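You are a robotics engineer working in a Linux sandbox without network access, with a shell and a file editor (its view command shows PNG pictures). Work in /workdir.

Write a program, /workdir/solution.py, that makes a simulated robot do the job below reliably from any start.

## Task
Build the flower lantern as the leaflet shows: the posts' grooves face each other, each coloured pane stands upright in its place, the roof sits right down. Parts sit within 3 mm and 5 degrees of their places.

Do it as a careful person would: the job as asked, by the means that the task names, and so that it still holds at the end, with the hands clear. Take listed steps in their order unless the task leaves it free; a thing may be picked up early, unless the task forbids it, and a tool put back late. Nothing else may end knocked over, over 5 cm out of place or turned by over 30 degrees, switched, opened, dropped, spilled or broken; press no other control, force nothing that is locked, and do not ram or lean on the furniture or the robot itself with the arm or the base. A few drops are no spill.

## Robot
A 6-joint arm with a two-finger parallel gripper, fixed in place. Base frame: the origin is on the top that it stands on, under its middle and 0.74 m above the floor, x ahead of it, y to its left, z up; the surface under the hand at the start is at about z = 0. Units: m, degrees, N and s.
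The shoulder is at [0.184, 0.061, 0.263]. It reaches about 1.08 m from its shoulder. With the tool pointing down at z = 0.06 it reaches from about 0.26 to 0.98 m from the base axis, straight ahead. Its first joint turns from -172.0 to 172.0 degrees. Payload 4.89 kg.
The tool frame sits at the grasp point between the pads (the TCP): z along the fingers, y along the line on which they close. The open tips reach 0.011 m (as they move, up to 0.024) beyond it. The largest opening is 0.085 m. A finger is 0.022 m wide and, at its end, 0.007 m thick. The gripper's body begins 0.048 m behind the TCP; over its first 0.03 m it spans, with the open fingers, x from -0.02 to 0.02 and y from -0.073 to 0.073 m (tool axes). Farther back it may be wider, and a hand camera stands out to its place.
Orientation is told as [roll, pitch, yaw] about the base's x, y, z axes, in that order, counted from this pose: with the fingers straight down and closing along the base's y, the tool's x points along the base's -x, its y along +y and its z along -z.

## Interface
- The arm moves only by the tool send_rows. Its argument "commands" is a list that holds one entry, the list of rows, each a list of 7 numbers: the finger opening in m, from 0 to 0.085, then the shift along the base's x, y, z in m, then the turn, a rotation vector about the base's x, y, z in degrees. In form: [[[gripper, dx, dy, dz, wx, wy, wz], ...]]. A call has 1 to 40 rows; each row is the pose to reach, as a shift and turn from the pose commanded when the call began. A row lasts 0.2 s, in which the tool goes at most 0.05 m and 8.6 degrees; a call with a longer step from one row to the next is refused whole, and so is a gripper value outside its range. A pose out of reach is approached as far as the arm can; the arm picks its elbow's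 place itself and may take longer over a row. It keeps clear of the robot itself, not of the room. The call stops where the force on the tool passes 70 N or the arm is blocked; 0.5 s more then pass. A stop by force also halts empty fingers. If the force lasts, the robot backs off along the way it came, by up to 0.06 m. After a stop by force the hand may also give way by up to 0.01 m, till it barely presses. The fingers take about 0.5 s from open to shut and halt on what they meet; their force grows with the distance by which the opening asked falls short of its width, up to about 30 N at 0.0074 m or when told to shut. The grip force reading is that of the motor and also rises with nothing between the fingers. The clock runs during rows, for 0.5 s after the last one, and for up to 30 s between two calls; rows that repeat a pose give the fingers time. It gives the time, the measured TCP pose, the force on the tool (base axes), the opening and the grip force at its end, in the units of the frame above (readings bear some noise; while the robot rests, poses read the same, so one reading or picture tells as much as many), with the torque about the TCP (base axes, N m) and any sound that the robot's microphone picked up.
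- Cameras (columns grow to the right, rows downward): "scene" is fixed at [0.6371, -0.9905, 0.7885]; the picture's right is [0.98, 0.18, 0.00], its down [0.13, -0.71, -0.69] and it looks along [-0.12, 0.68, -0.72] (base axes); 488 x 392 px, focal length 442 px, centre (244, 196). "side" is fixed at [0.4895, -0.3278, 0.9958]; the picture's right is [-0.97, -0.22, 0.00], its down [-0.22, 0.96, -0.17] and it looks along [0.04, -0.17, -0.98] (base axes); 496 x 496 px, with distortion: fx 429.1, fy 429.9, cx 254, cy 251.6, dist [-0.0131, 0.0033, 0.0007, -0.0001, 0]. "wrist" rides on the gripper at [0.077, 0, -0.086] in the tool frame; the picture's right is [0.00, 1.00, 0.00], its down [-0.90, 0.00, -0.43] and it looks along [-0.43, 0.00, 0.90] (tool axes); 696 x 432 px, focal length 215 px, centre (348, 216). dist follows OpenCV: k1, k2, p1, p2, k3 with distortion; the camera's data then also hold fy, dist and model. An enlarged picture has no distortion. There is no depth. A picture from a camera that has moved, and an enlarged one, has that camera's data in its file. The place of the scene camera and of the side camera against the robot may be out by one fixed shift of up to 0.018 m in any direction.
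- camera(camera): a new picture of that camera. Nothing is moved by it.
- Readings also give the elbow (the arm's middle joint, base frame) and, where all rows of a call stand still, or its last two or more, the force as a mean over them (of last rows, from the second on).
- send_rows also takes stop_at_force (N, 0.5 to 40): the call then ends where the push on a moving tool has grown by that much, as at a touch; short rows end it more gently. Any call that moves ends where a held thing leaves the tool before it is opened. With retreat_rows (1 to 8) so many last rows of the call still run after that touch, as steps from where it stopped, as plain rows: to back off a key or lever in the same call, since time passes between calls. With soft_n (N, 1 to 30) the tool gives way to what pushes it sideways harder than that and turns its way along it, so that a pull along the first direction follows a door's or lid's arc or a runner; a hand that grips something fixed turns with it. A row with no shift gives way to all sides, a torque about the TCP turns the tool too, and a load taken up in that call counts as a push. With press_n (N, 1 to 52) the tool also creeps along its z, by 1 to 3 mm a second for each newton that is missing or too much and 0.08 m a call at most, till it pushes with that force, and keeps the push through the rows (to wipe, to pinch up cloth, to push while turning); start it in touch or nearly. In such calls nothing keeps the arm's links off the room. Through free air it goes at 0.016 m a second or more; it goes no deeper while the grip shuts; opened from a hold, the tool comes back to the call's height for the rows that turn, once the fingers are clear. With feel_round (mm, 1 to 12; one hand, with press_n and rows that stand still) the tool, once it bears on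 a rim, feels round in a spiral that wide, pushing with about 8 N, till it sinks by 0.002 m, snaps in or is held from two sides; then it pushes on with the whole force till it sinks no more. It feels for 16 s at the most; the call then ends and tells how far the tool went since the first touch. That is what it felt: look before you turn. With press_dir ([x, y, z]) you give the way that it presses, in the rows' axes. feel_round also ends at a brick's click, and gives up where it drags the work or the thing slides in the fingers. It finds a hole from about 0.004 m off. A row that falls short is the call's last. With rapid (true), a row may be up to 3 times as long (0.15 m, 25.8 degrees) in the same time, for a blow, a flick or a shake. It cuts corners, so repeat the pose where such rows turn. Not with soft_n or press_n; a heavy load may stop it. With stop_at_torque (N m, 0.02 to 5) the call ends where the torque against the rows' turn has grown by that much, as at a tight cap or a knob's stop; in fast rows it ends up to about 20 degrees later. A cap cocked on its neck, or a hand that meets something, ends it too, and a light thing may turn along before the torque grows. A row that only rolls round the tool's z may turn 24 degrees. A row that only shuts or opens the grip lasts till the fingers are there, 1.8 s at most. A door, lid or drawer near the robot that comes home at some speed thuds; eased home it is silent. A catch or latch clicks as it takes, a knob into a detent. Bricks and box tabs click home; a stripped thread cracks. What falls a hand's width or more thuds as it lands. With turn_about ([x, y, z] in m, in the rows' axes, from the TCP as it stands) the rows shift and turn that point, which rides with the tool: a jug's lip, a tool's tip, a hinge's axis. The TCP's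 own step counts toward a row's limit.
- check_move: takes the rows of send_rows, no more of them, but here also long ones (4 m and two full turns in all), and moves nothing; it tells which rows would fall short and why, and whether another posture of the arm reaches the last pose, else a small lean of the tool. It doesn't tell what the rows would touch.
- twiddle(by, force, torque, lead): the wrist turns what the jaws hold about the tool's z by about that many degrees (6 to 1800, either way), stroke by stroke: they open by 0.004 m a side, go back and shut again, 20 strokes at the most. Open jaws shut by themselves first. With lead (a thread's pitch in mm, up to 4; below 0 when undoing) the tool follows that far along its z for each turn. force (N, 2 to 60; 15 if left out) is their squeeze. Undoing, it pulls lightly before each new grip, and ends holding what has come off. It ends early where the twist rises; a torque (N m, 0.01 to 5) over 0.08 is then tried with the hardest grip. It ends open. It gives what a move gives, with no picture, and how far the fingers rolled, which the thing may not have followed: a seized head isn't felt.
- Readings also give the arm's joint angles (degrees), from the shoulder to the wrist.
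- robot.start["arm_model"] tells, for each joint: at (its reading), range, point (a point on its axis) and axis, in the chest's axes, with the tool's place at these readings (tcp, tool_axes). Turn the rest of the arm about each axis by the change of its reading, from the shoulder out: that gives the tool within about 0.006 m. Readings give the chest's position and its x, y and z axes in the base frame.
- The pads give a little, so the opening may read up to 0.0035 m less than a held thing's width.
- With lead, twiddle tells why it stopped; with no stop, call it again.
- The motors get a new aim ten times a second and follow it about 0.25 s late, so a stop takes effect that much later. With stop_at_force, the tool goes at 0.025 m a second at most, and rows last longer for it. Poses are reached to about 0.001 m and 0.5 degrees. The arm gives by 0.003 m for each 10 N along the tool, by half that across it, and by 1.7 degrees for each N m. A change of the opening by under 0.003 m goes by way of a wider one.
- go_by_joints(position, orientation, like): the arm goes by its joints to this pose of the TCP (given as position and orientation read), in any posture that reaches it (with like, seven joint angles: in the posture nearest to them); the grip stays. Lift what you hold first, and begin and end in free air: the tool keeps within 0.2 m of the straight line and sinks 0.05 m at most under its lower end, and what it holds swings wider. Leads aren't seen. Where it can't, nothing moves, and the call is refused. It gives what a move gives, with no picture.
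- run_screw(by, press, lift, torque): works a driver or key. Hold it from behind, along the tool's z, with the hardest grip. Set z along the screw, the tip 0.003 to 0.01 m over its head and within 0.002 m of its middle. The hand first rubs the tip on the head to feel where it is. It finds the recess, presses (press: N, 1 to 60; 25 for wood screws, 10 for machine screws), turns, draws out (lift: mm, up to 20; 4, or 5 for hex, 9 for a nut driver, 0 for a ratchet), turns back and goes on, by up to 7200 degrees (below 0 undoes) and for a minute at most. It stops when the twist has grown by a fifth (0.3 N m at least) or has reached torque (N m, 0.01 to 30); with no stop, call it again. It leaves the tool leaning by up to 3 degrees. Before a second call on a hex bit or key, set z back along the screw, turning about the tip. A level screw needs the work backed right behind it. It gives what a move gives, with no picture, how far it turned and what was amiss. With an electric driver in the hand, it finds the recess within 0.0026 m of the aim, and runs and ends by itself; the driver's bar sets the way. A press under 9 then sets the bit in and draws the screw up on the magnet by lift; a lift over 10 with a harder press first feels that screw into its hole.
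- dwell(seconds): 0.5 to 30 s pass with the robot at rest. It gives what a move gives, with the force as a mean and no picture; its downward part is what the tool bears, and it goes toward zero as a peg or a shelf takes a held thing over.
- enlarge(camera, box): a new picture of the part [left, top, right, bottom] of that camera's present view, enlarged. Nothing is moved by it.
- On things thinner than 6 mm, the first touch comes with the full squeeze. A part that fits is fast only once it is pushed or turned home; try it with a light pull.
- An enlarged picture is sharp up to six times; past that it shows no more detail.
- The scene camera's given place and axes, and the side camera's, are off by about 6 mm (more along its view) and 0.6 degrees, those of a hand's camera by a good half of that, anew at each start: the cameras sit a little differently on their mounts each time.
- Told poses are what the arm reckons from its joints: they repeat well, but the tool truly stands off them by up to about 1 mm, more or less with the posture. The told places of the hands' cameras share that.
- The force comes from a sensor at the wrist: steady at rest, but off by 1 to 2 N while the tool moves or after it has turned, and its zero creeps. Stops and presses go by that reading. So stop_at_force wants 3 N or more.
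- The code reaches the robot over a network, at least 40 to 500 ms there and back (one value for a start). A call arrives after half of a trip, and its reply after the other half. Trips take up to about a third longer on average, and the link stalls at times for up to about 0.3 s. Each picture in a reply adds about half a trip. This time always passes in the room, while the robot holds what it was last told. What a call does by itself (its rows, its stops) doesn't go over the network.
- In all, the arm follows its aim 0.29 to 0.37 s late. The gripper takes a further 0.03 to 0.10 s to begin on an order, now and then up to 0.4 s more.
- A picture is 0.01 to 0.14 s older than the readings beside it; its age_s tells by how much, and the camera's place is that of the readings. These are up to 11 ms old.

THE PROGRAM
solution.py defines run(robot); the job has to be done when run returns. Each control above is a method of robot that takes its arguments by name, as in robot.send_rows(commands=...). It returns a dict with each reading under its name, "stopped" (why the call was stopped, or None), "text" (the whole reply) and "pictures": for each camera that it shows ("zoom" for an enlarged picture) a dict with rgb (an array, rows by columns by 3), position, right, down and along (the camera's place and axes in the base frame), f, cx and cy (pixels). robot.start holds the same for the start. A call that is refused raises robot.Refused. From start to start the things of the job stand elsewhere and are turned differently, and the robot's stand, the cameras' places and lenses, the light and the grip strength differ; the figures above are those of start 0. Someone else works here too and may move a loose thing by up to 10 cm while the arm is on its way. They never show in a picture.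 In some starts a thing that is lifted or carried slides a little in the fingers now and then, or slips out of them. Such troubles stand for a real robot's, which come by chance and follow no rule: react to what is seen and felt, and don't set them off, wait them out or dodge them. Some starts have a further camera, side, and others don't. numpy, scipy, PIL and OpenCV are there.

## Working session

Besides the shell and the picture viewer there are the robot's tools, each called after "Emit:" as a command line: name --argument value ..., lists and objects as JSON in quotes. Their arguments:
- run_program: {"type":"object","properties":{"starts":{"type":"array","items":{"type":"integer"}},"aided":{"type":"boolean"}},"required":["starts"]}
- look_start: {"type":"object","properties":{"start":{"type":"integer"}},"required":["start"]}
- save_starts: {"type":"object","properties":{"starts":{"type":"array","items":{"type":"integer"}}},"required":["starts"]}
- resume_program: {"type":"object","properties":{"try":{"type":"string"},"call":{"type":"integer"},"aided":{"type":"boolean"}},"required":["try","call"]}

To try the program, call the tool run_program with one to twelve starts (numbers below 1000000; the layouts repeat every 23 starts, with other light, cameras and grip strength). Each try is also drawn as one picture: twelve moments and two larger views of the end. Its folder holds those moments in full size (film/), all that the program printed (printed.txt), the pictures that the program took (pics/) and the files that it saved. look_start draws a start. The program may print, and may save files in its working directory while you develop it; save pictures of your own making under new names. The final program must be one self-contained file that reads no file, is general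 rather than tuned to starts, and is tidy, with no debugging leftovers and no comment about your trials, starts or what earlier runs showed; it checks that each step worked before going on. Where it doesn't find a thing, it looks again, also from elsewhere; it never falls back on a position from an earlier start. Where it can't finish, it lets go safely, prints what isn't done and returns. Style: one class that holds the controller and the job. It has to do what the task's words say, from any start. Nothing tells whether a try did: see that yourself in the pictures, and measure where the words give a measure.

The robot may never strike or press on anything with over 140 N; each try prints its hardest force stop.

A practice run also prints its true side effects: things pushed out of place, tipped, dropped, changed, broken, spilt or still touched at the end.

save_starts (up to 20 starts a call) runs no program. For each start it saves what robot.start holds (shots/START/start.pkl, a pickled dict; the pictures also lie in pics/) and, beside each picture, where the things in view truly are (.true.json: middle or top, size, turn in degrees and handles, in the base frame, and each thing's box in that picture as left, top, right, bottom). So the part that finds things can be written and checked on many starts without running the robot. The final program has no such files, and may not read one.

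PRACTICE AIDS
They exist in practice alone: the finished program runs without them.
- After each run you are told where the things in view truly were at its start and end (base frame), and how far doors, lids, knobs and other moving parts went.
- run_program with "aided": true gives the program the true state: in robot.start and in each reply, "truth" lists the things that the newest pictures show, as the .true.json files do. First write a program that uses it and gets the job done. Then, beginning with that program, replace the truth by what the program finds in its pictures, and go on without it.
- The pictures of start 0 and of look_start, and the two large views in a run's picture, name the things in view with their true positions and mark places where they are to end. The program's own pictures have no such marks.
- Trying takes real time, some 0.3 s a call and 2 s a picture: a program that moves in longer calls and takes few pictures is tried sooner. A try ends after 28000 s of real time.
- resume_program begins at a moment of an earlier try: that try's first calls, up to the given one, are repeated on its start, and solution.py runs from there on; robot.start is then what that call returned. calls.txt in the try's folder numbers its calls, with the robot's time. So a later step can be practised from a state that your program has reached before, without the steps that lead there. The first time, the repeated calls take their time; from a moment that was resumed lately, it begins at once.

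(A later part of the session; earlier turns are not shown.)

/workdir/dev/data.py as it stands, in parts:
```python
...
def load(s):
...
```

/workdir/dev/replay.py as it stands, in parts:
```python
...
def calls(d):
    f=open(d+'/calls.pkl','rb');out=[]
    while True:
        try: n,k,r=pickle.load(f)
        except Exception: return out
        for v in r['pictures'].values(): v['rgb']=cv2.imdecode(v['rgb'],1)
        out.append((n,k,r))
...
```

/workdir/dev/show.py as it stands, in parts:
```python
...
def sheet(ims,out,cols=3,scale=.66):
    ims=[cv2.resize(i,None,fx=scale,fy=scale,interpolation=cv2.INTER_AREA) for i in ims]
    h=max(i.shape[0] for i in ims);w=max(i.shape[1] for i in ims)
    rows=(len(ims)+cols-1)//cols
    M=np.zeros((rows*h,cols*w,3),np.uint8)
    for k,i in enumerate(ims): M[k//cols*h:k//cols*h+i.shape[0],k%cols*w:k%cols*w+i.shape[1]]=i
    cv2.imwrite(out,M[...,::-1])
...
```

```bash
cd /workdir && for s in 282 295 283; do echo == $s; tail -21 runs/010_start$s/log.txt | grep -v stopped | head -7 | cut -c1-150; done; grep "green\|calib" runs/010_start290/log.txt | head -6 | cut -c1-200; tail -8 runs/010_start287/log.txt | cut -c1-200;  grep -h "recognise candle" runs/010_start{291,286}/log.txt;  grep -h "plan candle" runs/010_*/log.txt | cut -c1-150; cat > /tmp/t8.py <<'E'
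import sys;sys.path.insert(0,'dev')
from show import *
from replay import *
ims=[]
for s,k in ((290,-12),(287,-2),(291,-1),(286,-1)):
    c=[x for x in calls(f'runs/010_start{s}') if x[0]=='enlarge']
    ims+=[c[k if s!=290 else 3][2]['pictures']['zoom']['rgb']]
sheet(ims,'/tmp/a.png',2,.8)
E
python /tmp/t8.py
```

```text
== 282
#167 check_hold [0.77 0.87] grip [ -0.6   0.6 -48.8] [0.  0.1 0.4] off [ -1.2  -0.4 123. ] [-0.3  0.1  0.3] 
#173 check_hold [0.82 0.88] grip [ -1.3   0.6 -47.8] [-0.1  0.7  0.6] off [ -0.4  -0.2 121.3] [-0.3  0.6 -0. ] 
#177 check_hold [0.8  0.88] grip [ -2.    0.5 -49.2] [-0.2  1.   0.7] off [ -0.6  -0.1 122.8] [0.  0.7 0.1] 
#183 check_hold [0.73 0.87] grip [ -3.2   0.5 -49.1] [-0.2  1.9  1. ] off [  0.   -0.2 119.1] [-0.   0.5  0.3] 
#187 check_hold [0.73 0.87] grip [ -2.8   0.8 -48.4] [-0.2  1.6  1. ] off [ -1.5  -0.4 124.5] [-0.   0.3 -0.1] 
#193 check_hold [0.59 0.81] grip [ -2.5   0.5 -49.5] [-0.2  1.4  1.1] off [  2.4   1.4 118.2] [ 0.2 -0.9 -0. ] 
#197 check_hold [0.71 0.87] grip [ -2.2   0.8 -49.2] [-0.3  1.2  1. ] off [ -1.5   0.3 124.1] [ 0.1  0.2 -0.1] 
== 295
#178 check_hold [0.81 0.86] grip [ -3.8   0.2 -46. ] [ 0.1  4.7 -0. ] off [ -1.3   0.6 124.2] [-0.1  0.4 -0.4] 
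#184 check_hold [0.78 0.84] grip [ -3.8   0.1 -46.1] [ 0.   4.6 -0. ] off [  1.1   0.7 116.7] [ 0.1 -0.2  0.1] 
#188 check_hold [0.8  0.85] grip [ -4.1  -0.1 -45.4] [-0.   4.9 -0.1] off [ -1.6   0.4 124.4] [-0.   0.1  0.1] 
#194 check_hold [0.76 0.84] grip [ -4.2   0.2 -45.8] [-0.   4.9 -0.2] off [  0.7   0.  116.7] [ 0.1 -0.4  0.1] 
#198 check_hold [0.76 0.85] grip [ -4.9   0.4 -45.1] [ 0.1  5.4 -0.2] off [ -1.2   0.9 124.6] [0.1 0.6 0.1] 
#204 check_hold [0.7  0.83] grip [ -4.8   0.3 -45.6] [-0.   5.3 -0.2] off [  0.5   1.4 116.4] [-0.2 -0.3 -0.3] 
#208 check_hold [0.74 0.83] grip [ -5.5   0.3 -45.6] [-0.   5.8 -0.2] off [ -0.8   0.4 123.6] [-0.2  0.8  0.2] 
== 283
#226 check_hold [0.58 0.78] grip [ -1.4   0.7 -54.2] [-0.1  0.5 -0. ] off [-1.5  0.5  7.3] [-0.1  0.1  0. ] 
#232 check_hold [0.67 0.82] grip [ -2.6   0.3 -58.2] [ 0.   0.9 -0.1] off [ -0.1   0.1 119.5] [ 0.3  0.1 -0. ] 
#239 check_hold [0.62 0.74] grip [ -2.6   0.5 -58.7] [ 0.   0.8 -0.2] off [-2.2  0.4  2.7] [ 0.1  0.4 -0. ] 
#245 check_hold [0.68 0.82] grip [ -1.9   0.3 -57.8] [ 0.   0.4 -0.2] off [  1.8  -0.2 124. ] [-0.2 -0.8 -0.1] 
#251 check_hold [0.68 0.73] grip [ -1.9   0.5 -58.2] [ 0.1  0.4 -0.2] off [-1.   0.5  3.4] [ 0.1 -0.1 -0.2] 
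#257 check_hold [0.74 0.82] grip [ -2.4   0.4 -57.4] [ 0.1  0.7 -0.1] off [ -0.7  -0.5 123.6] [-0.4  0.4  0.4] 
#263 check_hold [0.68 0.8 ] grip [ -2.    0.2 -57.9] [ 0.1  0.4 -0.2] off [  3.2   0.5 121. ] [-0.  -0.8  0.4] 
#9 calibrate mount [2.8 0.7 5.4] [ 0.3 -0.2  0.1] board [ 599.8 -389.5   -0.8] [  0.1   0.  -45.2][0.6  0.64] 
#23 calibrate mount [ 0.6 -0.9  3.6] [ 0.1  0.  -0. ] board [ 599.2 -390.5    0.4] [ -0.    0.  -45.1][0.64 0.68 0.83] 
#23 recognise green pane False [204.7 -99.9  66.4] [-0.  0. -0.] [0.] 
#31 guesses green pane 0  
#39 guesses green pane 0  
#47 guesses green pane 0  
#113 pick post w 0.0160 grip [ -0.    0.  -56.1] [0. 0. 0.] 
   #114 stopped in row 6: the held thing left the tool; the commande [] [0.43, -0.5688, 0.192] 196.6
post: it slipped out of the fingers
#124 guesses post 4 [-82.8 -94.8  43.2] [-114.4    1.4   86.8] | [-82.8 -95.1  42.9] [177.4  65.5  -5.5] 
#130 recognise post True [-83.  -94.2  42.1] [ 2.1 66.7  0. ] [0.62 0.62 0.48 0.37 0.47 0.5  0.4  0.51 0.65] 
#130 plan None 
Not done: there is no way to take hold of the post
cpu 11
#29 recognise candle True [289.4 -70.9  24.1] [   0.1    0.1 -168.5] [0.77] 
#30 recognise candle True [  7.7 110.4  23.2] [-178.2   -1.1   47.6] [0.6] 
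#29 plan candle cost 1.1 w 0.038 rooms [10.  4.] pick [  0.   0. -67.] to base [ 0.  0. 15.] [  0.   0. 150.] lean 0 
#49 plan candle cost 1.1 w 0.038 rooms [10.  4.] pick [ -0.  -0. -65.] to base [ 0.  0. 15.] [ 0.  0. 75.] lean 0 
#29 plan candle cost 1.8 w 0.038 rooms [8.84 4.  ] pick [ -2.  -8. -14.] to base [ 0.  0. 15.] [  0.   0. 120.] lean 8 
#29 plan candle cost 4.6 w 0.038 rooms [0.88 4.  ] pick [ -6.  -5. -53.] to base [ 0.  0. 15.] [   0.    0. -165.] lean 8 
#29 plan candle cost 1.5 w 0.038 rooms [10.  4.] pick [ -6.  -5. -48.] to base [ 0.  0. 15.] [  0.   0. 120.] lean 8 
#29 plan candle cost 1.8 w 0.038 rooms [10.  4.] pick [ 13. -13. -68.] to base [ 0.  0. 15.] [  0.   0. 135.] lean 0 
#29 plan candle cost 1.1 w 0.038 rooms [10.  4.] pick [  0.   0. -54.] to base [ 0.  0. 15.] [  0.   0. 150.] lean 0 
#29 plan candle cost 1.4 w 0.038 rooms [8.18 4.  ] pick [ -3.  -1. -66.] to base [ 0.  0. 15.] [   0.    0. -150.] lean 4 
#29 plan candle cost 1.2 w 0.038 rooms [10.  4.] pick [  0.   0. -17.] to base [ 0.  0. 15.] [  0.   0. 180.] lean 0 
#29 plan candle cost 1.1 w 0.038 rooms [10.  4.] pick [  0.   0. -57.] to base [ 0.  0. 15.] [  0.   0. 120.] lean 0 
```

View /tmp/a.png

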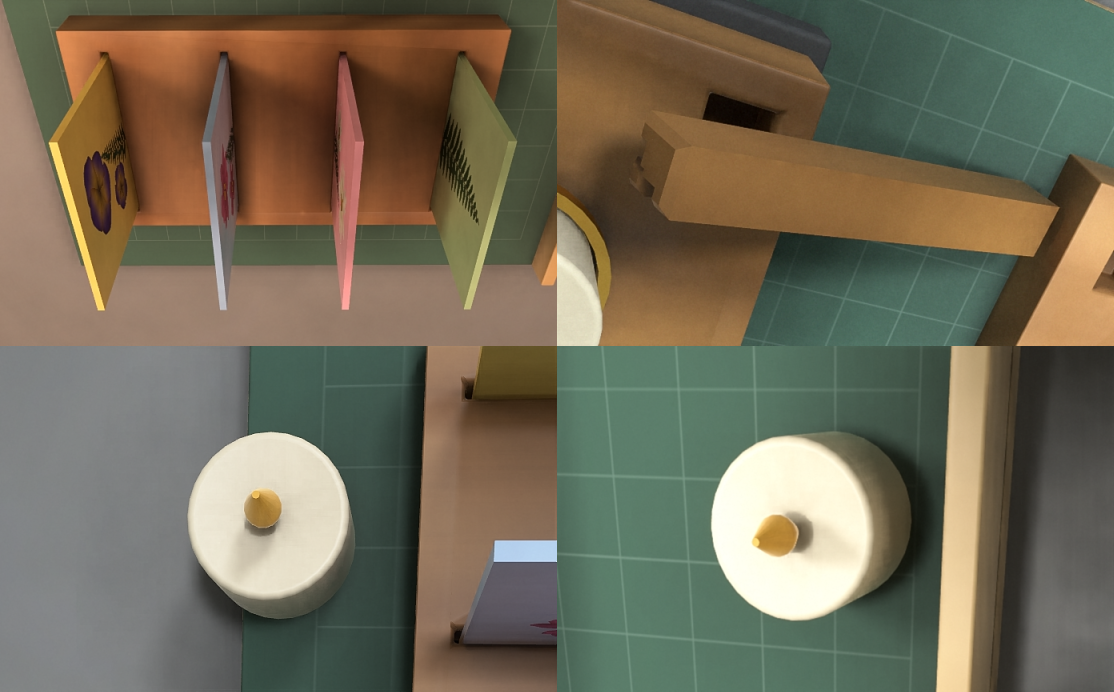

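```bash
cd /workdir && cat > /tmp/t8.py <<'E'
import sys,glob;sys.path.insert(0,'dev')
from show import *
from replay import *
c=calls('runs/010_start276')
ims=[c[n][2]['pictures']['zoom']['rgb'] for n in (252,256)]
sheet(ims,'/tmp/a.png',2,1)
def g(p):
    rgb=p['rgb'].reshape(-1,3).astype(float)
    d=rgb[(rgb.min(1)>60)&(rgb.min(1)>.62*rgb.max(1))&(rgb[:,1]**2<1.25*rgb[:,0]*rgb[:,2])]
    return np.r_[np.median(d/d.mean(1,keepdims=True),0),np.median(d)]
A=np.array([g(p) for f in glob.glob('shots/*/start.pkl') for p in pickle.load(open(f,'rb'))['pictures'].values()])
print(np.percentile(A,[0,3,10,50,90,97,100],axis=0).round(2))
print([g(p).round(2) for p in calls('runs/010_start290')[0][2]['pictures'].values()])
E
python /tmp/t8.py
```

```text
[[  0.9    1.     0.91 126.  ]
 [  0.98   1.     0.93 132.84]
 [  1.     1.     0.94 138.8 ]
 [  1.02   1.01   0.97 147.  ]
 [  1.05   1.02   0.99 163.2 ]
 [  1.07   1.02   1.   173.  ]
 [  1.07   1.03   1.07 213.  ]]
[array([  1.  ,   1.01,   0.99, 156.  ]), array([  1.18,   0.98,   0.84, 148.  ]), array([  1.01,   1.01,   0.98, 149.  ])]
```

View /tmp/a.png

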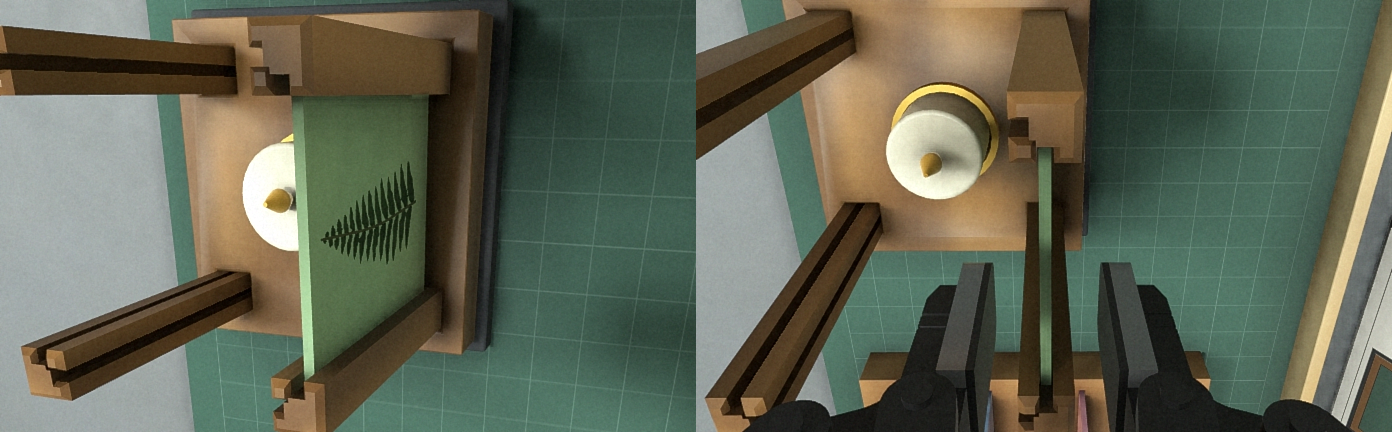

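```bash
cd /workdir && ls && wc -l src/*.py dev/*.py && cat src/10_geom.py src/20_shapes.py
```

```text
build.py
dev
mont.py
pics
runs
shots
solution.py
src
start0
   112 src/10_geom.py
    69 src/20_shapes.py
   142 src/30_vision.py
   122 src/40_search.py
   139 src/50_arm.py
   435 src/60_job.py
    42 dev/core.py
    21 dev/data.py
    57 dev/harness.py
  1019 dev/lantern.py
    44 dev/meas.py
    30 dev/replay.py
    21 dev/show.py
    33 dev/tune.py
  2286 total
"""Builds the flower lantern: candle, four posts, four panes and the roof, in the leaflet's order.

Every thing has a small solid model whose edges are fitted to the hand camera's pictures. Grips are
chosen by testing a model of the hand against those solids. Poses are 4 x 4 matrices in the robot's
base frame; lengths are in metres, except in the drawings of the shapes, which are in millimetres.
"""
import itertools
from types import SimpleNamespace as Record

import cv2
import numpy as np
from scipy.spatial import ConvexHull
from scipy.spatial.transform import Rotation

MM = 0.001
X, Y, Z = np.eye(3)
inverse, norm = np.linalg.inv, np.linalg.norm


# ---------------------------------------------------------------- poses

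def pose_of(position=(0, 0, 0), rotation=np.eye(3)):
    position, rotation = np.asarray(position, float), np.asarray(rotation, float)
    pose = np.zeros(np.broadcast_shapes(position.shape[:-1], rotation.shape[:-2]) + (4, 4))
    pose[..., :3, :3], pose[..., :3, 3], pose[..., 3, 3] = rotation, position, 1
    return pose


def shift(x=0.0, y=0.0, z=0.0):
    return pose_of((x, y, z))


def turn(vector):
    """The turn about a vector by as many degrees as it is long."""
    return pose_of(rotation=Rotation.from_rotvec(vector, degrees=True).as_matrix())


def turn_between(first, second):
    return Rotation.from_matrix(second[..., :3, :3] @ first[:3, :3].T).as_rotvec(degrees=True)


def carried(pose, points):
    return points @ np.swapaxes(pose[..., :3, :3], -1, -2) + pose[..., None, :3, 3]


def unit(vectors):
    return vectors / np.maximum(norm(vectors, axis=-1, keepdims=True), 1e-12)


def doubt(x, y, z, roll, pitch, yaw):
    """Standard deviations of a pose, from millimetres and degrees."""
    return np.r_[np.multiply((x, y, z), MM), np.radians((roll, pitch, yaw))]


DOWN = turn(180 * Y)


# ---------------------------------------------------------------- shapes

def block(xs, ys, zs):
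    return np.array(list(itertools.product(xs, ys, zs)), float)


def tower(*levels):
    """Corners of a square solid, from (half width, height) pairs."""
    return np.vstack([block((-half, half), (-half, half), (z,)) for half, z in levels])


def drum(*levels, sides=32):
    """Corners of a round solid, from (radius, height) pairs."""
    angles = np.arange(sides) * 2 * np.pi / sides
    return np.vstack([np.c_[r * np.cos(angles), r * np.sin(angles), np.full(sides, z)] for r, z in levels])


def loop(corners):
    """A closed line on a face that looks up."""
    return [(a, b, Z) for a, b in zip(corners, np.roll(corners, 1, axis=0))]


def shape_of(solids, marks=(), plain=(), boxes=None):
    """A model from convex solids, lines drawn on them and further solids whose edges hardly show.

    The first solid bears the thing's colour. For collisions each solid counts as its bounding box."""
    lines, walls = [], []
    for index, corners in enumerate([*solids, *plain]):
        hull = ConvexHull(corners)
        walls.append(np.unique(hull.equations.round(5), axis=0) * [1, 1, 1, MM])
        if index >= len(solids):
            continue
        for face, others in enumerate(hull.neighbors):
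            for other in others[others > face]:
                left, right = hull.equations[[face, other], :3]
                if left @ right < 0.9999:
                    a, b = corners[np.intersect1d(hull.simplices[face], hull.simplices[other])]
                    lines.append((a, b, left, right, len(corners) < 24, index == 0))
    lines += [(np.array(a, float), np.array(b, float), up, up, True, False) for a, b, up in marks]
    rows = []
    for a, b, left, right, sharp, main in lines:
        length = norm(b - a)
        count = round(np.sqrt(3 * length) if sharp and main or length > 20 else length / 3 + 0.3)
        rows += [[*(a + (b - a) * (k + 0.5) / count), *unit(b - a), *left, *right, sharp, main]
                 for k in range(count)]
    rows = np.array(rows).reshape(-1, 14)
    main = rows[:, 13] > 0
    inward = [*solids, *plain][0].mean(0) - rows[main, :3]
    bounds = np.array([[s.min(0), s.max(0)] for s in boxes or [*solids, *plain]]) * MM
    return Record(points=rows[:, :3] * MM, along=rows[:, 3:6], left=rows[:, 6:9], right=rows[:, 9:12],
                  sharp=rows[:, 12] > 0, main=main, skin=(rows[main, :3] + np.clip(inward, -4, 4)) * MM,
                  lines=np.array([line[:2] for line in lines]) * MM, walls=walls,
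                  solids=[s * MM for s in [*solids, *plain]],
                  middles=bounds.mean(1), halves=(bounds[:, 1] - bounds[:, 0]) / 2)


def post_shape():
    """Grooves lie in the +x and +y faces; the top is chamfered."""
    marks = []
    for face, across in ((X, Y), (Y, X)):
        for lip in (1.8 * across, -1.8 * across):
            marks += [(8 * face + lip - 67.5 * Z, 8 * face + lip + 65.5 * Z, face),
                      (3 * face + lip - 67.5 * Z, 8 * face + lip - 67.5 * Z, -Z)]
        marks += [(3 * face - 1.8 * across + 67.5 * end, 3 * face + 1.8 * across + 67.5 * end, end) for end in (Z, -Z)]
    return shape_of([tower((8, -67.5), (8, 65.5), (6, 67.5))], marks)


def finger_reach(opening):
    """How far the fingertips stand beyond the TCP; they swing forward as they shut."""
    return np.sqrt(0.05715 ** 2 - (opening / 2 - 0.005) ** 2) - 0.0325


def hand_shape(opening, slack=0.0):
    """Boxes round the hand, in the tool frame; the first four are the pads and their backs.

    With slack, they also cover each finger's opening by that much more."""
    h, t, s = opening / 2 / MM, finger_reach(opening) / MM, slack / MM
    boxes = []
    for half, inner, outer, back, front in ((11, h, h + 7.5, t - 38, t), (8, h + 7, h + 14, t - 45, t - 7),
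                                            (14, h, h + 33, t - 62, t - 42)):
        boxes += [((-half, inner, back), (half, outer + s, front)), ((-half, -outer - s, back), (half, -inner, front))]
    wide = 64 + 0.29 * (h + s)
    boxes += [((-20, -wide, -75 - 0.55 * h), (20, wide, -46)), ((-30, -44, -108), (30, 44, -72)),
              ((-40, -40, -190), (40, 40, -103)), ((-57, -18, -125), (-30, 18, -85)),
              ((38, -16, -132), (75, 16, -103)), ((64, -17, -122), (101, 17, -84))]
    low, high = np.array(boxes).transpose(1, 0, 2) * MM
    walls = [np.c_[np.r_[np.eye(3), -np.eye(3)], np.r_[-b, a] - MM] for a, b in zip(low[:8], high[:8])]
    return Record(middles=(low + high) / 2, halves=(high - low) / 2, walls=walls)


# The board's frame: x from the posts' stand to the panes' rack, y toward the rail and the leaflet.
BOARD = shape_of([block((-299, 299), (-149, 149), (0, 9))])
FITTINGS = shape_of([block((155, 255), (-120, 85), (9, 31.5)), block((-259, -151), (-111.5, -3.5), (9, 31.5)),
                     block((-299, 299), (140, 148), (9, 32))])
TABLE = shape_of([block((-2000, 2000), (-2000, 2000), (-500, 0))])
WALL = shape_of([block((-2000, 2000), (380, 900), (0, 2000))])
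LEAFLET = shape_of([block((-270, 300), (0, 335), (-200, 0))])
LEAFLET_PLACE = shift(0, 0.17, 0) @ turn(54 * X)
BASE = shape_of([tower((60.9, -24), (60.9, -1.4))], loop(drum((19.9, 5))) + loop(drum((23, 5))),
                [tower((66, -34), (66, -22)), tower((60, -2), (60, 0))],
                [tower((half, -34), (half, z)) for half, z in ((66, -22), (61, 0), (23, 5))])
CANDLE = shape_of([drum((17.6, -15), (18.5, -14.6), (19, -13.7), (19, 13), (18.4, 14.3), (17.1, 14.8)),
                   drum((1.5, 15), (4.3, 20.5), (0.9, 32), sides=12)])
POST = post_shape()
PANE = shape_of([block((-39, 39), (-1.5, 1.5), (-54.5, 54.5))])
ROOF = shape_of([tower((61, -14), (61, 0)), drum((12.4, 27), (12.4, 40), (11.2, 42.8), (8.4, 44))],
                loop(tower((52, 0))[[0, 1, 3, 2]]), [tower((52, 0), (12, 24))],
                [tower((half, -14), (half, z)) for half, z in ((61, 0), (52, 8), (38, 16), (25, 23), (12.4, 44))])

STAND_SOCKETS = [shift(x, y, 0.0795) for x in (-0.175, -0.235) for y in (-0.09, -0.025)]
RACK_SLOTS = [shift(0.205, y, 0.0665) for y in (-0.1, -0.045, 0.01, 0.065)]

# The leaflet's design, in the frame of the base's top.
CANDLE_PLACE = shift(z=0.015)
POST_PLACES = [turn(angle * Z) @ shift(-0.043, -0.043, 0.0515) for angle in (90, 180, 0, -90)]
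PANE_PLACES = {colour: turn(angle * Z) @ shift(0, 0.043, 0.0545)
               for colour, angle in (("green", 0), ("blue", 90), ("yellow", -90), ("pink", 180))}
ROOF_PLACE = shift(z=0.124)

# Ranges of hue and saturation, and the least brightness, once the table is made grey.
COLOURS = dict(wood=(20, 37, 0.28, 0.85, 0.12), mat=(130, 170, 0.13, 0.5, 0.1), cream=(28, 70, 0.05, 0.29, 0.48),
               yellow=(39, 66, 0.3, 0.8, 0.25), blue=(190, 240, 0.08, 0.5, 0.25),
               pink=(322, 364, 0.12, 0.5, 0.3), green=(70, 112, 0.15, 0.5, 0.2))
```

```bash
cd /workdir && cat src/30_vision.py src/40_search.py
```

```text
# ---------------------------------------------------------------- fitting models to pictures

def mount_for(picture):
    """A camera's corrections: none yet for its pose, and the gains that make its dull colours grey."""
    rgb = np.asarray(picture["rgb"], float).reshape(-1, 3)
    dull = rgb[(rgb.min(1) > 80) & (rgb.min(1) > 0.82 * rgb.max(1))]
    return Record(pose=np.eye(4), gain=np.median(dull.mean(1, keepdims=True) / dull, 0) if len(dull) else 1.0)


def view_of(picture, mount, screens=()):
    """A picture with its camera. Screens, such as the hand, hide what is behind them."""
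    axes = Rotation.from_matrix(np.c_[picture["right"], picture["down"], picture["along"]]).as_matrix()
    return Record(rgb=cv2.GaussianBlur(np.float32(picture["rgb"] * mount.gain), (0, 0), 0.7),
                  told=pose_of(picture["position"], axes), mount=mount, f=picture["f"],
                  centre=np.array([picture["cx"], picture["cy"]]) - 0.5, screens=list(screens))


def eye_of(view):
    return view.told @ view.mount.pose


def project(view, points):
    eye = eye_of(view)
    local = (points - eye[:3, 3]) @ eye[:3, :3]
    return local[..., :2] / np.maximum(local[..., 2:], 0.005) * view.f + view.centre


def in_picture(view, pixels, margin=3):
    return ((pixels > margin) & (pixels < np.array(view.rgb.shape[1::-1]) - 1 - margin)).all(-1)


def pixels_at(image, pixels):
    flat = pixels.reshape(len(pixels), -1, 2).astype(np.float32)
    values = cv2.remap(image, flat, None, cv2.INTER_LINEAR, borderMode=cv2.BORDER_REPLICATE)
    return values.reshape(pixels.shape[:-1] + image.shape[2:])


def in_sight(view, points, things):
    """Which points are in the picture with none of the things in front of them."""
    free = in_picture(view, project(view, points))
    for thing in [*things, *view.screens]:
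        back = inverse(thing.pose)
        eye = (back @ eye_of(view))[:3, 3]
        rays = carried(back, points[free]) - eye
        clear = np.ones(len(rays), bool)
        for walls in thing.shape.walls:
            slope = rays @ walls[:, :3].T + 1e-12
            cut = -(walls[:, :3] @ eye + walls[:, 3] + 0.4 * MM) / slope
            enter = np.where(slope < 0, cut, 0).max(1, initial=0)
            clear &= (enter <= 0) | (enter > np.where(slope > 0, cut, 1).min(1, initial=1))
        free[free] = clear
    return free


def outline(view, thing, things):
    """Points on those edges of a thing that show in a view, and the edges' directions."""
    shape = thing.shape
    sight = unit((inverse(thing.pose) @ eye_of(view))[:3, 3] - shape.points)
    facing = np.sort([(sight * shape.left).sum(1), (sight * shape.right).sum(1)], axis=0)
    shows = (facing[0] <= 0) & (facing[1] > 0) | shape.sharp & (facing[0] > 0.12)
    points, along = carried(thing.pose, shape.points[shows]), shape.along[shows] @ thing.pose[:3, :3].T
    free = in_sight(view, points, things)
    return points[free], along[free]


def edges_near(view, pixels, across, reach, keep=6):
    """Offsets and strengths of the strongest edges that cross short lines through the pixels."""
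    steps = np.arange(-np.ceil(reach.max()) - 2, np.ceil(reach.max()) + 3)
    sideways = np.array([-1.5, 0, 1.5])[:, None] * (across[:, ::-1] * [1, -1])[:, None, None]
    strips = pixels_at(view.rgb, (pixels[:, None] + steps[:, None] * across[:, None])[:, :, None] + sideways)
    profile = strips.mean(2)
    slope = norm(profile[:, 2:] - profile[:, :-2], axis=2) / 2
    skew = norm(strips[:, 2:-2, 2] - strips[:, 2:-2, 0], axis=2) / 3
    before, here, after = slope[:, :-2], slope[:, 1:-1], slope[:, 2:]
    offset = steps[2:-2] + 0.5 * (before - after) / np.minimum(before - 2 * here + after, -1e-6)
    peak = (here >= before) & (here > after) & (np.abs(steps[2:-2]) <= reach[:, None])
    contrast = np.where(peak, np.maximum(here - 1.5 * skew, 0), 0)
    best = np.argsort(-contrast, axis=1)[:, :keep]
    contrast = np.take_along_axis(contrast, best, 1)
    return np.take_along_axis(offset * peak, best, 1), contrast ** 2 / (contrast ** 2 + 3.0 ** 2)


def freedom(things, spread, pivot=None):
    """Things that a fit may move together about a pivot, with the doubt of their pose in its axes."""
    return Record(things=things, spread=spread, pivot=things[0].pose if pivot is None else pivot,
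                  poses=[thing.pose for thing in things], move=np.eye(4))


def edge_evidence(views, subjects, freedoms, things, span):
    """For each visible edge point: nearby image edges, and how its pixel moves with every freedom."""
    parts = []
    for view, (index, thing) in itertools.product(views, enumerate(subjects)):
        points, along = outline(view, thing, things)
        if len(points) == 0:
            continue
        eye, pixels = eye_of(view), project(view, points)
        across = unit(project(view, points + 1e-4 * along) - pixels)[:, ::-1] * [1, -1]
        scale = view.f / ((points - eye[:3, 3]) @ eye[:3, 2])
        pull = scale[:, None] * np.c_[across, -(across * (pixels - view.centre)).sum(1) / view.f] @ eye[:3, :3].T
        slopes = []
        for free in freedoms:
            sign, pivot = any(thing is other for other in free.things), free.move @ free.pivot
            if free.things[0] is view.mount:
                sign, pivot = -1, eye
            twist = np.cross(points - pivot[:3, 3], pull)
            slopes.append(sign * np.c_[pull @ pivot[:3, :3], twist @ pivot[:3, :3]] * free.spread)
        slopes, blur = np.hstack(slopes), np.hypot(0.7, 0.25 * MM * scale)
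        reach = np.minimum(span * norm(slopes, axis=1) + 3 * blur, 80)
        parts.append((slopes, blur, *edges_near(view, pixels, across, reach), np.full(len(points), index)))
    return [np.concatenate(column) for column in zip(*parts)]


def fit(views, subjects, freedoms, things, tries=40):
    """Moves the freedoms until the subjects' edges lie on edges of the pictures.

    Gives for each subject the share of its visible edge points that found one."""
    random, state = np.random.default_rng(0), np.zeros(6 * len(freedoms))
    for width, count in ((1.0, tries), (0.3, tries // 4 + 1), (0.05, 1)):
        evidence = edge_evidence(views, subjects, freedoms, things, 3 * width)
        if not evidence:
            return np.zeros(len(subjects))
        slopes, blur, offsets, strengths, owners = evidence
        steps = width * random.normal(size=(count, len(state))) * (np.arange(count) > 0)[:, None]
        for share in (0.5, 0.35, 0.25, 0.15, 0.1, 0.05, 0, 0, 0):
            loose = np.maximum(blur, share * width * norm(slopes, axis=1))
            misses = offsets - (steps @ slopes.T)[..., None]
            votes = strengths * np.exp(-0.5 * np.minimum((misses / loose[:, None]) ** 2, 50))
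            trust = 1 / (votes.sum(2) + 0.15) / loose ** 2
            stiffness = (slopes.T * (votes.sum(2) * trust)[:, None]) @ slopes + 3 * np.eye(len(state))
            force = ((votes * misses).sum(2) * trust) @ slopes - 3 * (state + steps)
            steps = steps + np.linalg.solve(stiffness, force[..., None])[..., 0]
        best = np.argmax(votes.max(2).sum(1) - 1.5 * ((state + steps) ** 2).sum(1))
        state = state + steps[best]
        for free, change in zip(freedoms, state.reshape(-1, 6)):
            change = change * free.spread
            free.move = free.pivot @ shift(*change[:3]) @ turn(np.degrees(change[3:])) @ inverse(free.pivot)
            for thing, pose in zip(free.things, free.poses):
                thing.pose = free.move @ pose
    found = np.bincount(owners, votes[best].max(1), len(subjects))
    return found / (np.bincount(owners, minlength=len(subjects)) + 5)


# ---------------------------------------------------------------- finding things

def tinted(rgb, colour):
    hue, saturation, value = cv2.split(cv2.cvtColor(np.float32(rgb / 255), cv2.COLOR_RGB2HSV))
    first, last, palest, deepest, darkest = COLOURS[colour]
    match = ((hue - first) % 360 < last - first) & (saturation > palest) & (saturation < deepest) & (value > darkest)
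    return match | (colour == "cream") & (value > 0.93) & (saturation < 0.1)


def colour_share(views, thing, things):
    """How much of the thing's visible skin has the thing's colour."""
    points, others = carried(thing.pose, thing.shape.skin), [other for other in things if other is not thing]
    hits = [tinted(pixels_at(view.rgb, project(view, points)[:, None]), thing.colour)[in_sight(view, points, others)]
            for view in views]
    return np.concatenate(hits).sum() / (sum(map(len, hits)) + 5)


def find_board(views, cell=0.008):
    """The board's rough pose and how well it matches, from a plan of the table's green and wooden patches."""
    steps = np.arange(-1.1, 1.1, cell)
    plan = np.zeros((len(steps), len(steps), 3), np.float32)
    points = np.stack([*np.meshgrid(steps, steps), np.full(plan.shape[:2], 0.015)], -1)
    for view in views:
        rgb = pixels_at(view.rgb, project(view, points))
        mat, wood = tinted(rgb, "mat"), tinted(rgb, "wood")
        grey = (rgb.min(2) > 70) & (rgb.min(2) > 0.88 * rgb.max(2))
        plan += np.dstack([mat, wood, grey]) * in_sight(view, points.reshape(-1, 3), []).reshape(*plan.shape[:2], 1)
    near = np.arange(-46, 47) * cell
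    patch = np.stack([*np.meshgrid(near, near), np.zeros((len(near), len(near)))], -1)
    best = (-np.inf, None)
    for angle in range(0, 360, 3):
        local = patch @ turn(angle * Z)[:3, :3]
        board, wider, fittings = ((np.abs(local[:, :, None] - shape.middles) < shape.halves + grow)[..., :2].all(3).any(2)
                                  for shape, grow in ((BOARD, 0), (BOARD, 0.03), (FITTINGS, 0)))
        wanted = np.float32(np.dstack([2.0 * (board & ~fittings) - wider, fittings, 0.3 * wider - board]))
        _, score, _, (column, row) = cv2.minMaxLoc(cv2.matchTemplate(plan, wanted, cv2.TM_CCORR))
        if score / board.sum() > best[0]:
            best = score / board.sum(), shift(steps[column] - near[0], steps[row] - near[0]) @ turn(angle * Z)
    return best


def clues(view, thing, others):
    """Pixel distances to the thing's colour, and to edges of eight directions, that the others don't account for."""
    tint = cv2.morphologyEx(np.uint8(tinted(view.rgb, thing.colour)), cv2.MORPH_OPEN, np.ones((2, 2)))
    edges = cv2.Canny(np.uint8(view.rgb.clip(0, 255)), 25, 50, L2gradient=True) & cv2.dilate(tint, np.ones((7, 7)))
    for other in others:
        if other.colour:
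            lines = project(view, carried(other.pose, other.shape.lines))
            cv2.polylines(edges, list(np.int32(lines.round())), False, 0, 3)
        if other.colour == thing.colour:
            for solid in other.shape.solids:
                rim = cv2.convexHull(np.int32(project(view, carried(other.pose, solid)).round()))
                cv2.polylines(cv2.fillConvexPoly(tint, rim, 0), [rim], True, 0, 4)
    dx, dy = cv2.Sobel(view.rgb, -1, 1, 0), cv2.Sobel(view.rgb, -1, 0, 1)
    heading = np.arctan2(-2 * (dx * dy).sum(2), (dy ** 2 - dx ** 2).sum(2)) * 4 / np.pi
    masks = [(edges > 0) & (np.abs((heading - k + 4) % 8 - 4) < 1) for k in range(8)] + [tint > 0]
    return np.stack([cv2.distanceTransform(np.uint8(~mask), cv2.DIST_L2, 3) for mask in masks])


def likeness(views, maps, shape, poses, slack):
    """A quick score, from 0 to 1, of many poses at once; slack is the miss in pixels that still counts."""
    pick = np.random.default_rng(0).permutation(len(shape.points))[:90 if shape.sharp.any() else 250]
    points, along, left, right = (np.float32(a[pick].T) for a in (shape.points, shape.along, shape.left, shape.right))
    skin = np.float32(shape.skin[::len(shape.skin) // 30].T)
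    total = np.zeros(len(poses))
    for view, distances in zip(views, maps):
        local = np.float32(inverse(eye_of(view)) @ poses)
        axes, origin = local[:, :3, :3], local[:, :3, 3:]

        def nearness(spots, layer):
            column, row = (np.clip(spots[:, k] / spots[:, 2] * view.f + view.centre[k] + 0.5, 0,
                                   distances.shape[2 - k] - 1).astype(int) for k in (0, 1))
            return np.maximum(1 - distances[layer, row, column] / slack, 0)

        eye = -(axes * origin).sum(1)
        first, second = eye @ left > (points * left).sum(0), eye @ right > (points * right).sum(0)
        shows = (first ^ second) | first & shape.sharp[pick]
        spots, ways = axes @ points + origin, axes @ along
        flat = ways[:, :2] * spots[:, 2:] - spots[:, :2] * ways[:, 2:]
        heading = np.rint(np.arctan2(flat[:, 1], flat[:, 0]) * (8 / np.pi)).astype(int) % 8
        total += 0.65 * (nearness(spots, heading) * shows).sum(1) / (shows.sum(1) + 1)
        total += 0.35 * nearness(axes @ skin + origin, 8).mean(1)
    return total / len(views)


def likely_poses(views, thing, others, middle, seed, count=16000):
    """Distinct poses, best first, bred from random ones that touch the thing's colour in most views."""
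    random, shape = np.random.default_rng(seed), thing.shape
    maps = [clues(view, thing, others) for view in views]
    spots = np.c_[middle[:2] + random.uniform(-0.42, 0.42, (600000, 2)), 0.18 * random.random(600000) ** 1.7]
    votes = 0
    for view, distances in zip(views, maps):
        pixels = project(view, spots)
        inside = in_picture(view, pixels)
        column, row = np.int32(pixels.round() * inside[:, None]).T
        votes = votes + (inside & (distances[8, row, column] < 1.5))
    spots = spots[votes >= max(2, len(views) - 1)]
    if len(spots) == 0:
        return []
    poses = turn(random.uniform(0, 360, (count, 1)) * Z) @ np.array(thing.rests)[random.integers(len(thing.rests), size=count)]
    poses = turn(random.normal(size=(count, 3)) * random.choice([0, 0, 10, 25, 60], (count, 1))) @ poses
    touching = shape.skin[random.integers(len(shape.skin), size=count)]
    poses[:, :3, 3] = spots[random.integers(len(spots), size=count)] - (poses[:, :3, :3] @ touching[..., None])[..., 0]
    scores = np.concatenate([likeness(views, maps, shape, some, 12) for some in np.array_split(poses, 8)])
    size = norm(shape.points, axis=1).max()
    for step, keep in zip(np.geomspace(8, 0.8, 12), np.geomspace(300, 30, 12).astype(int)):
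        poses, brood = poses[np.argsort(-scores)[:keep]], 3000 // keep
        moves = random.normal(size=(keep, brood, 6)) * (random.random((keep, brood, 6)) < 0.5) * step * MM
        moves[:, 0] = 0
        moves[..., 3:] /= np.sqrt((shape.skin ** 2).sum(1).mean() - (shape.skin ** 2).mean(0))
        moves = moves.reshape(-1, 6)
        young = poses.repeat(brood, 0) @ pose_of(moves[:, :3]) @ turn(np.degrees(moves[:, 3:]))
        marks = likeness(views, maps, shape, young, 2.5 + step).reshape(keep, brood)
        poses, scores = young[marks.argmax(1) + brood * np.arange(keep)], marks.max(1)
    distinct = []
    for pose in poses[np.argsort(-scores)]:
        if all(norm(pose[:3, 3] - other[:3, 3]) + size * norm(np.cross(pose[:3, 2], other[:3, 2])) > 0.008
               for other in distinct):
            distinct.append(pose)
    return distinct[:4]
```

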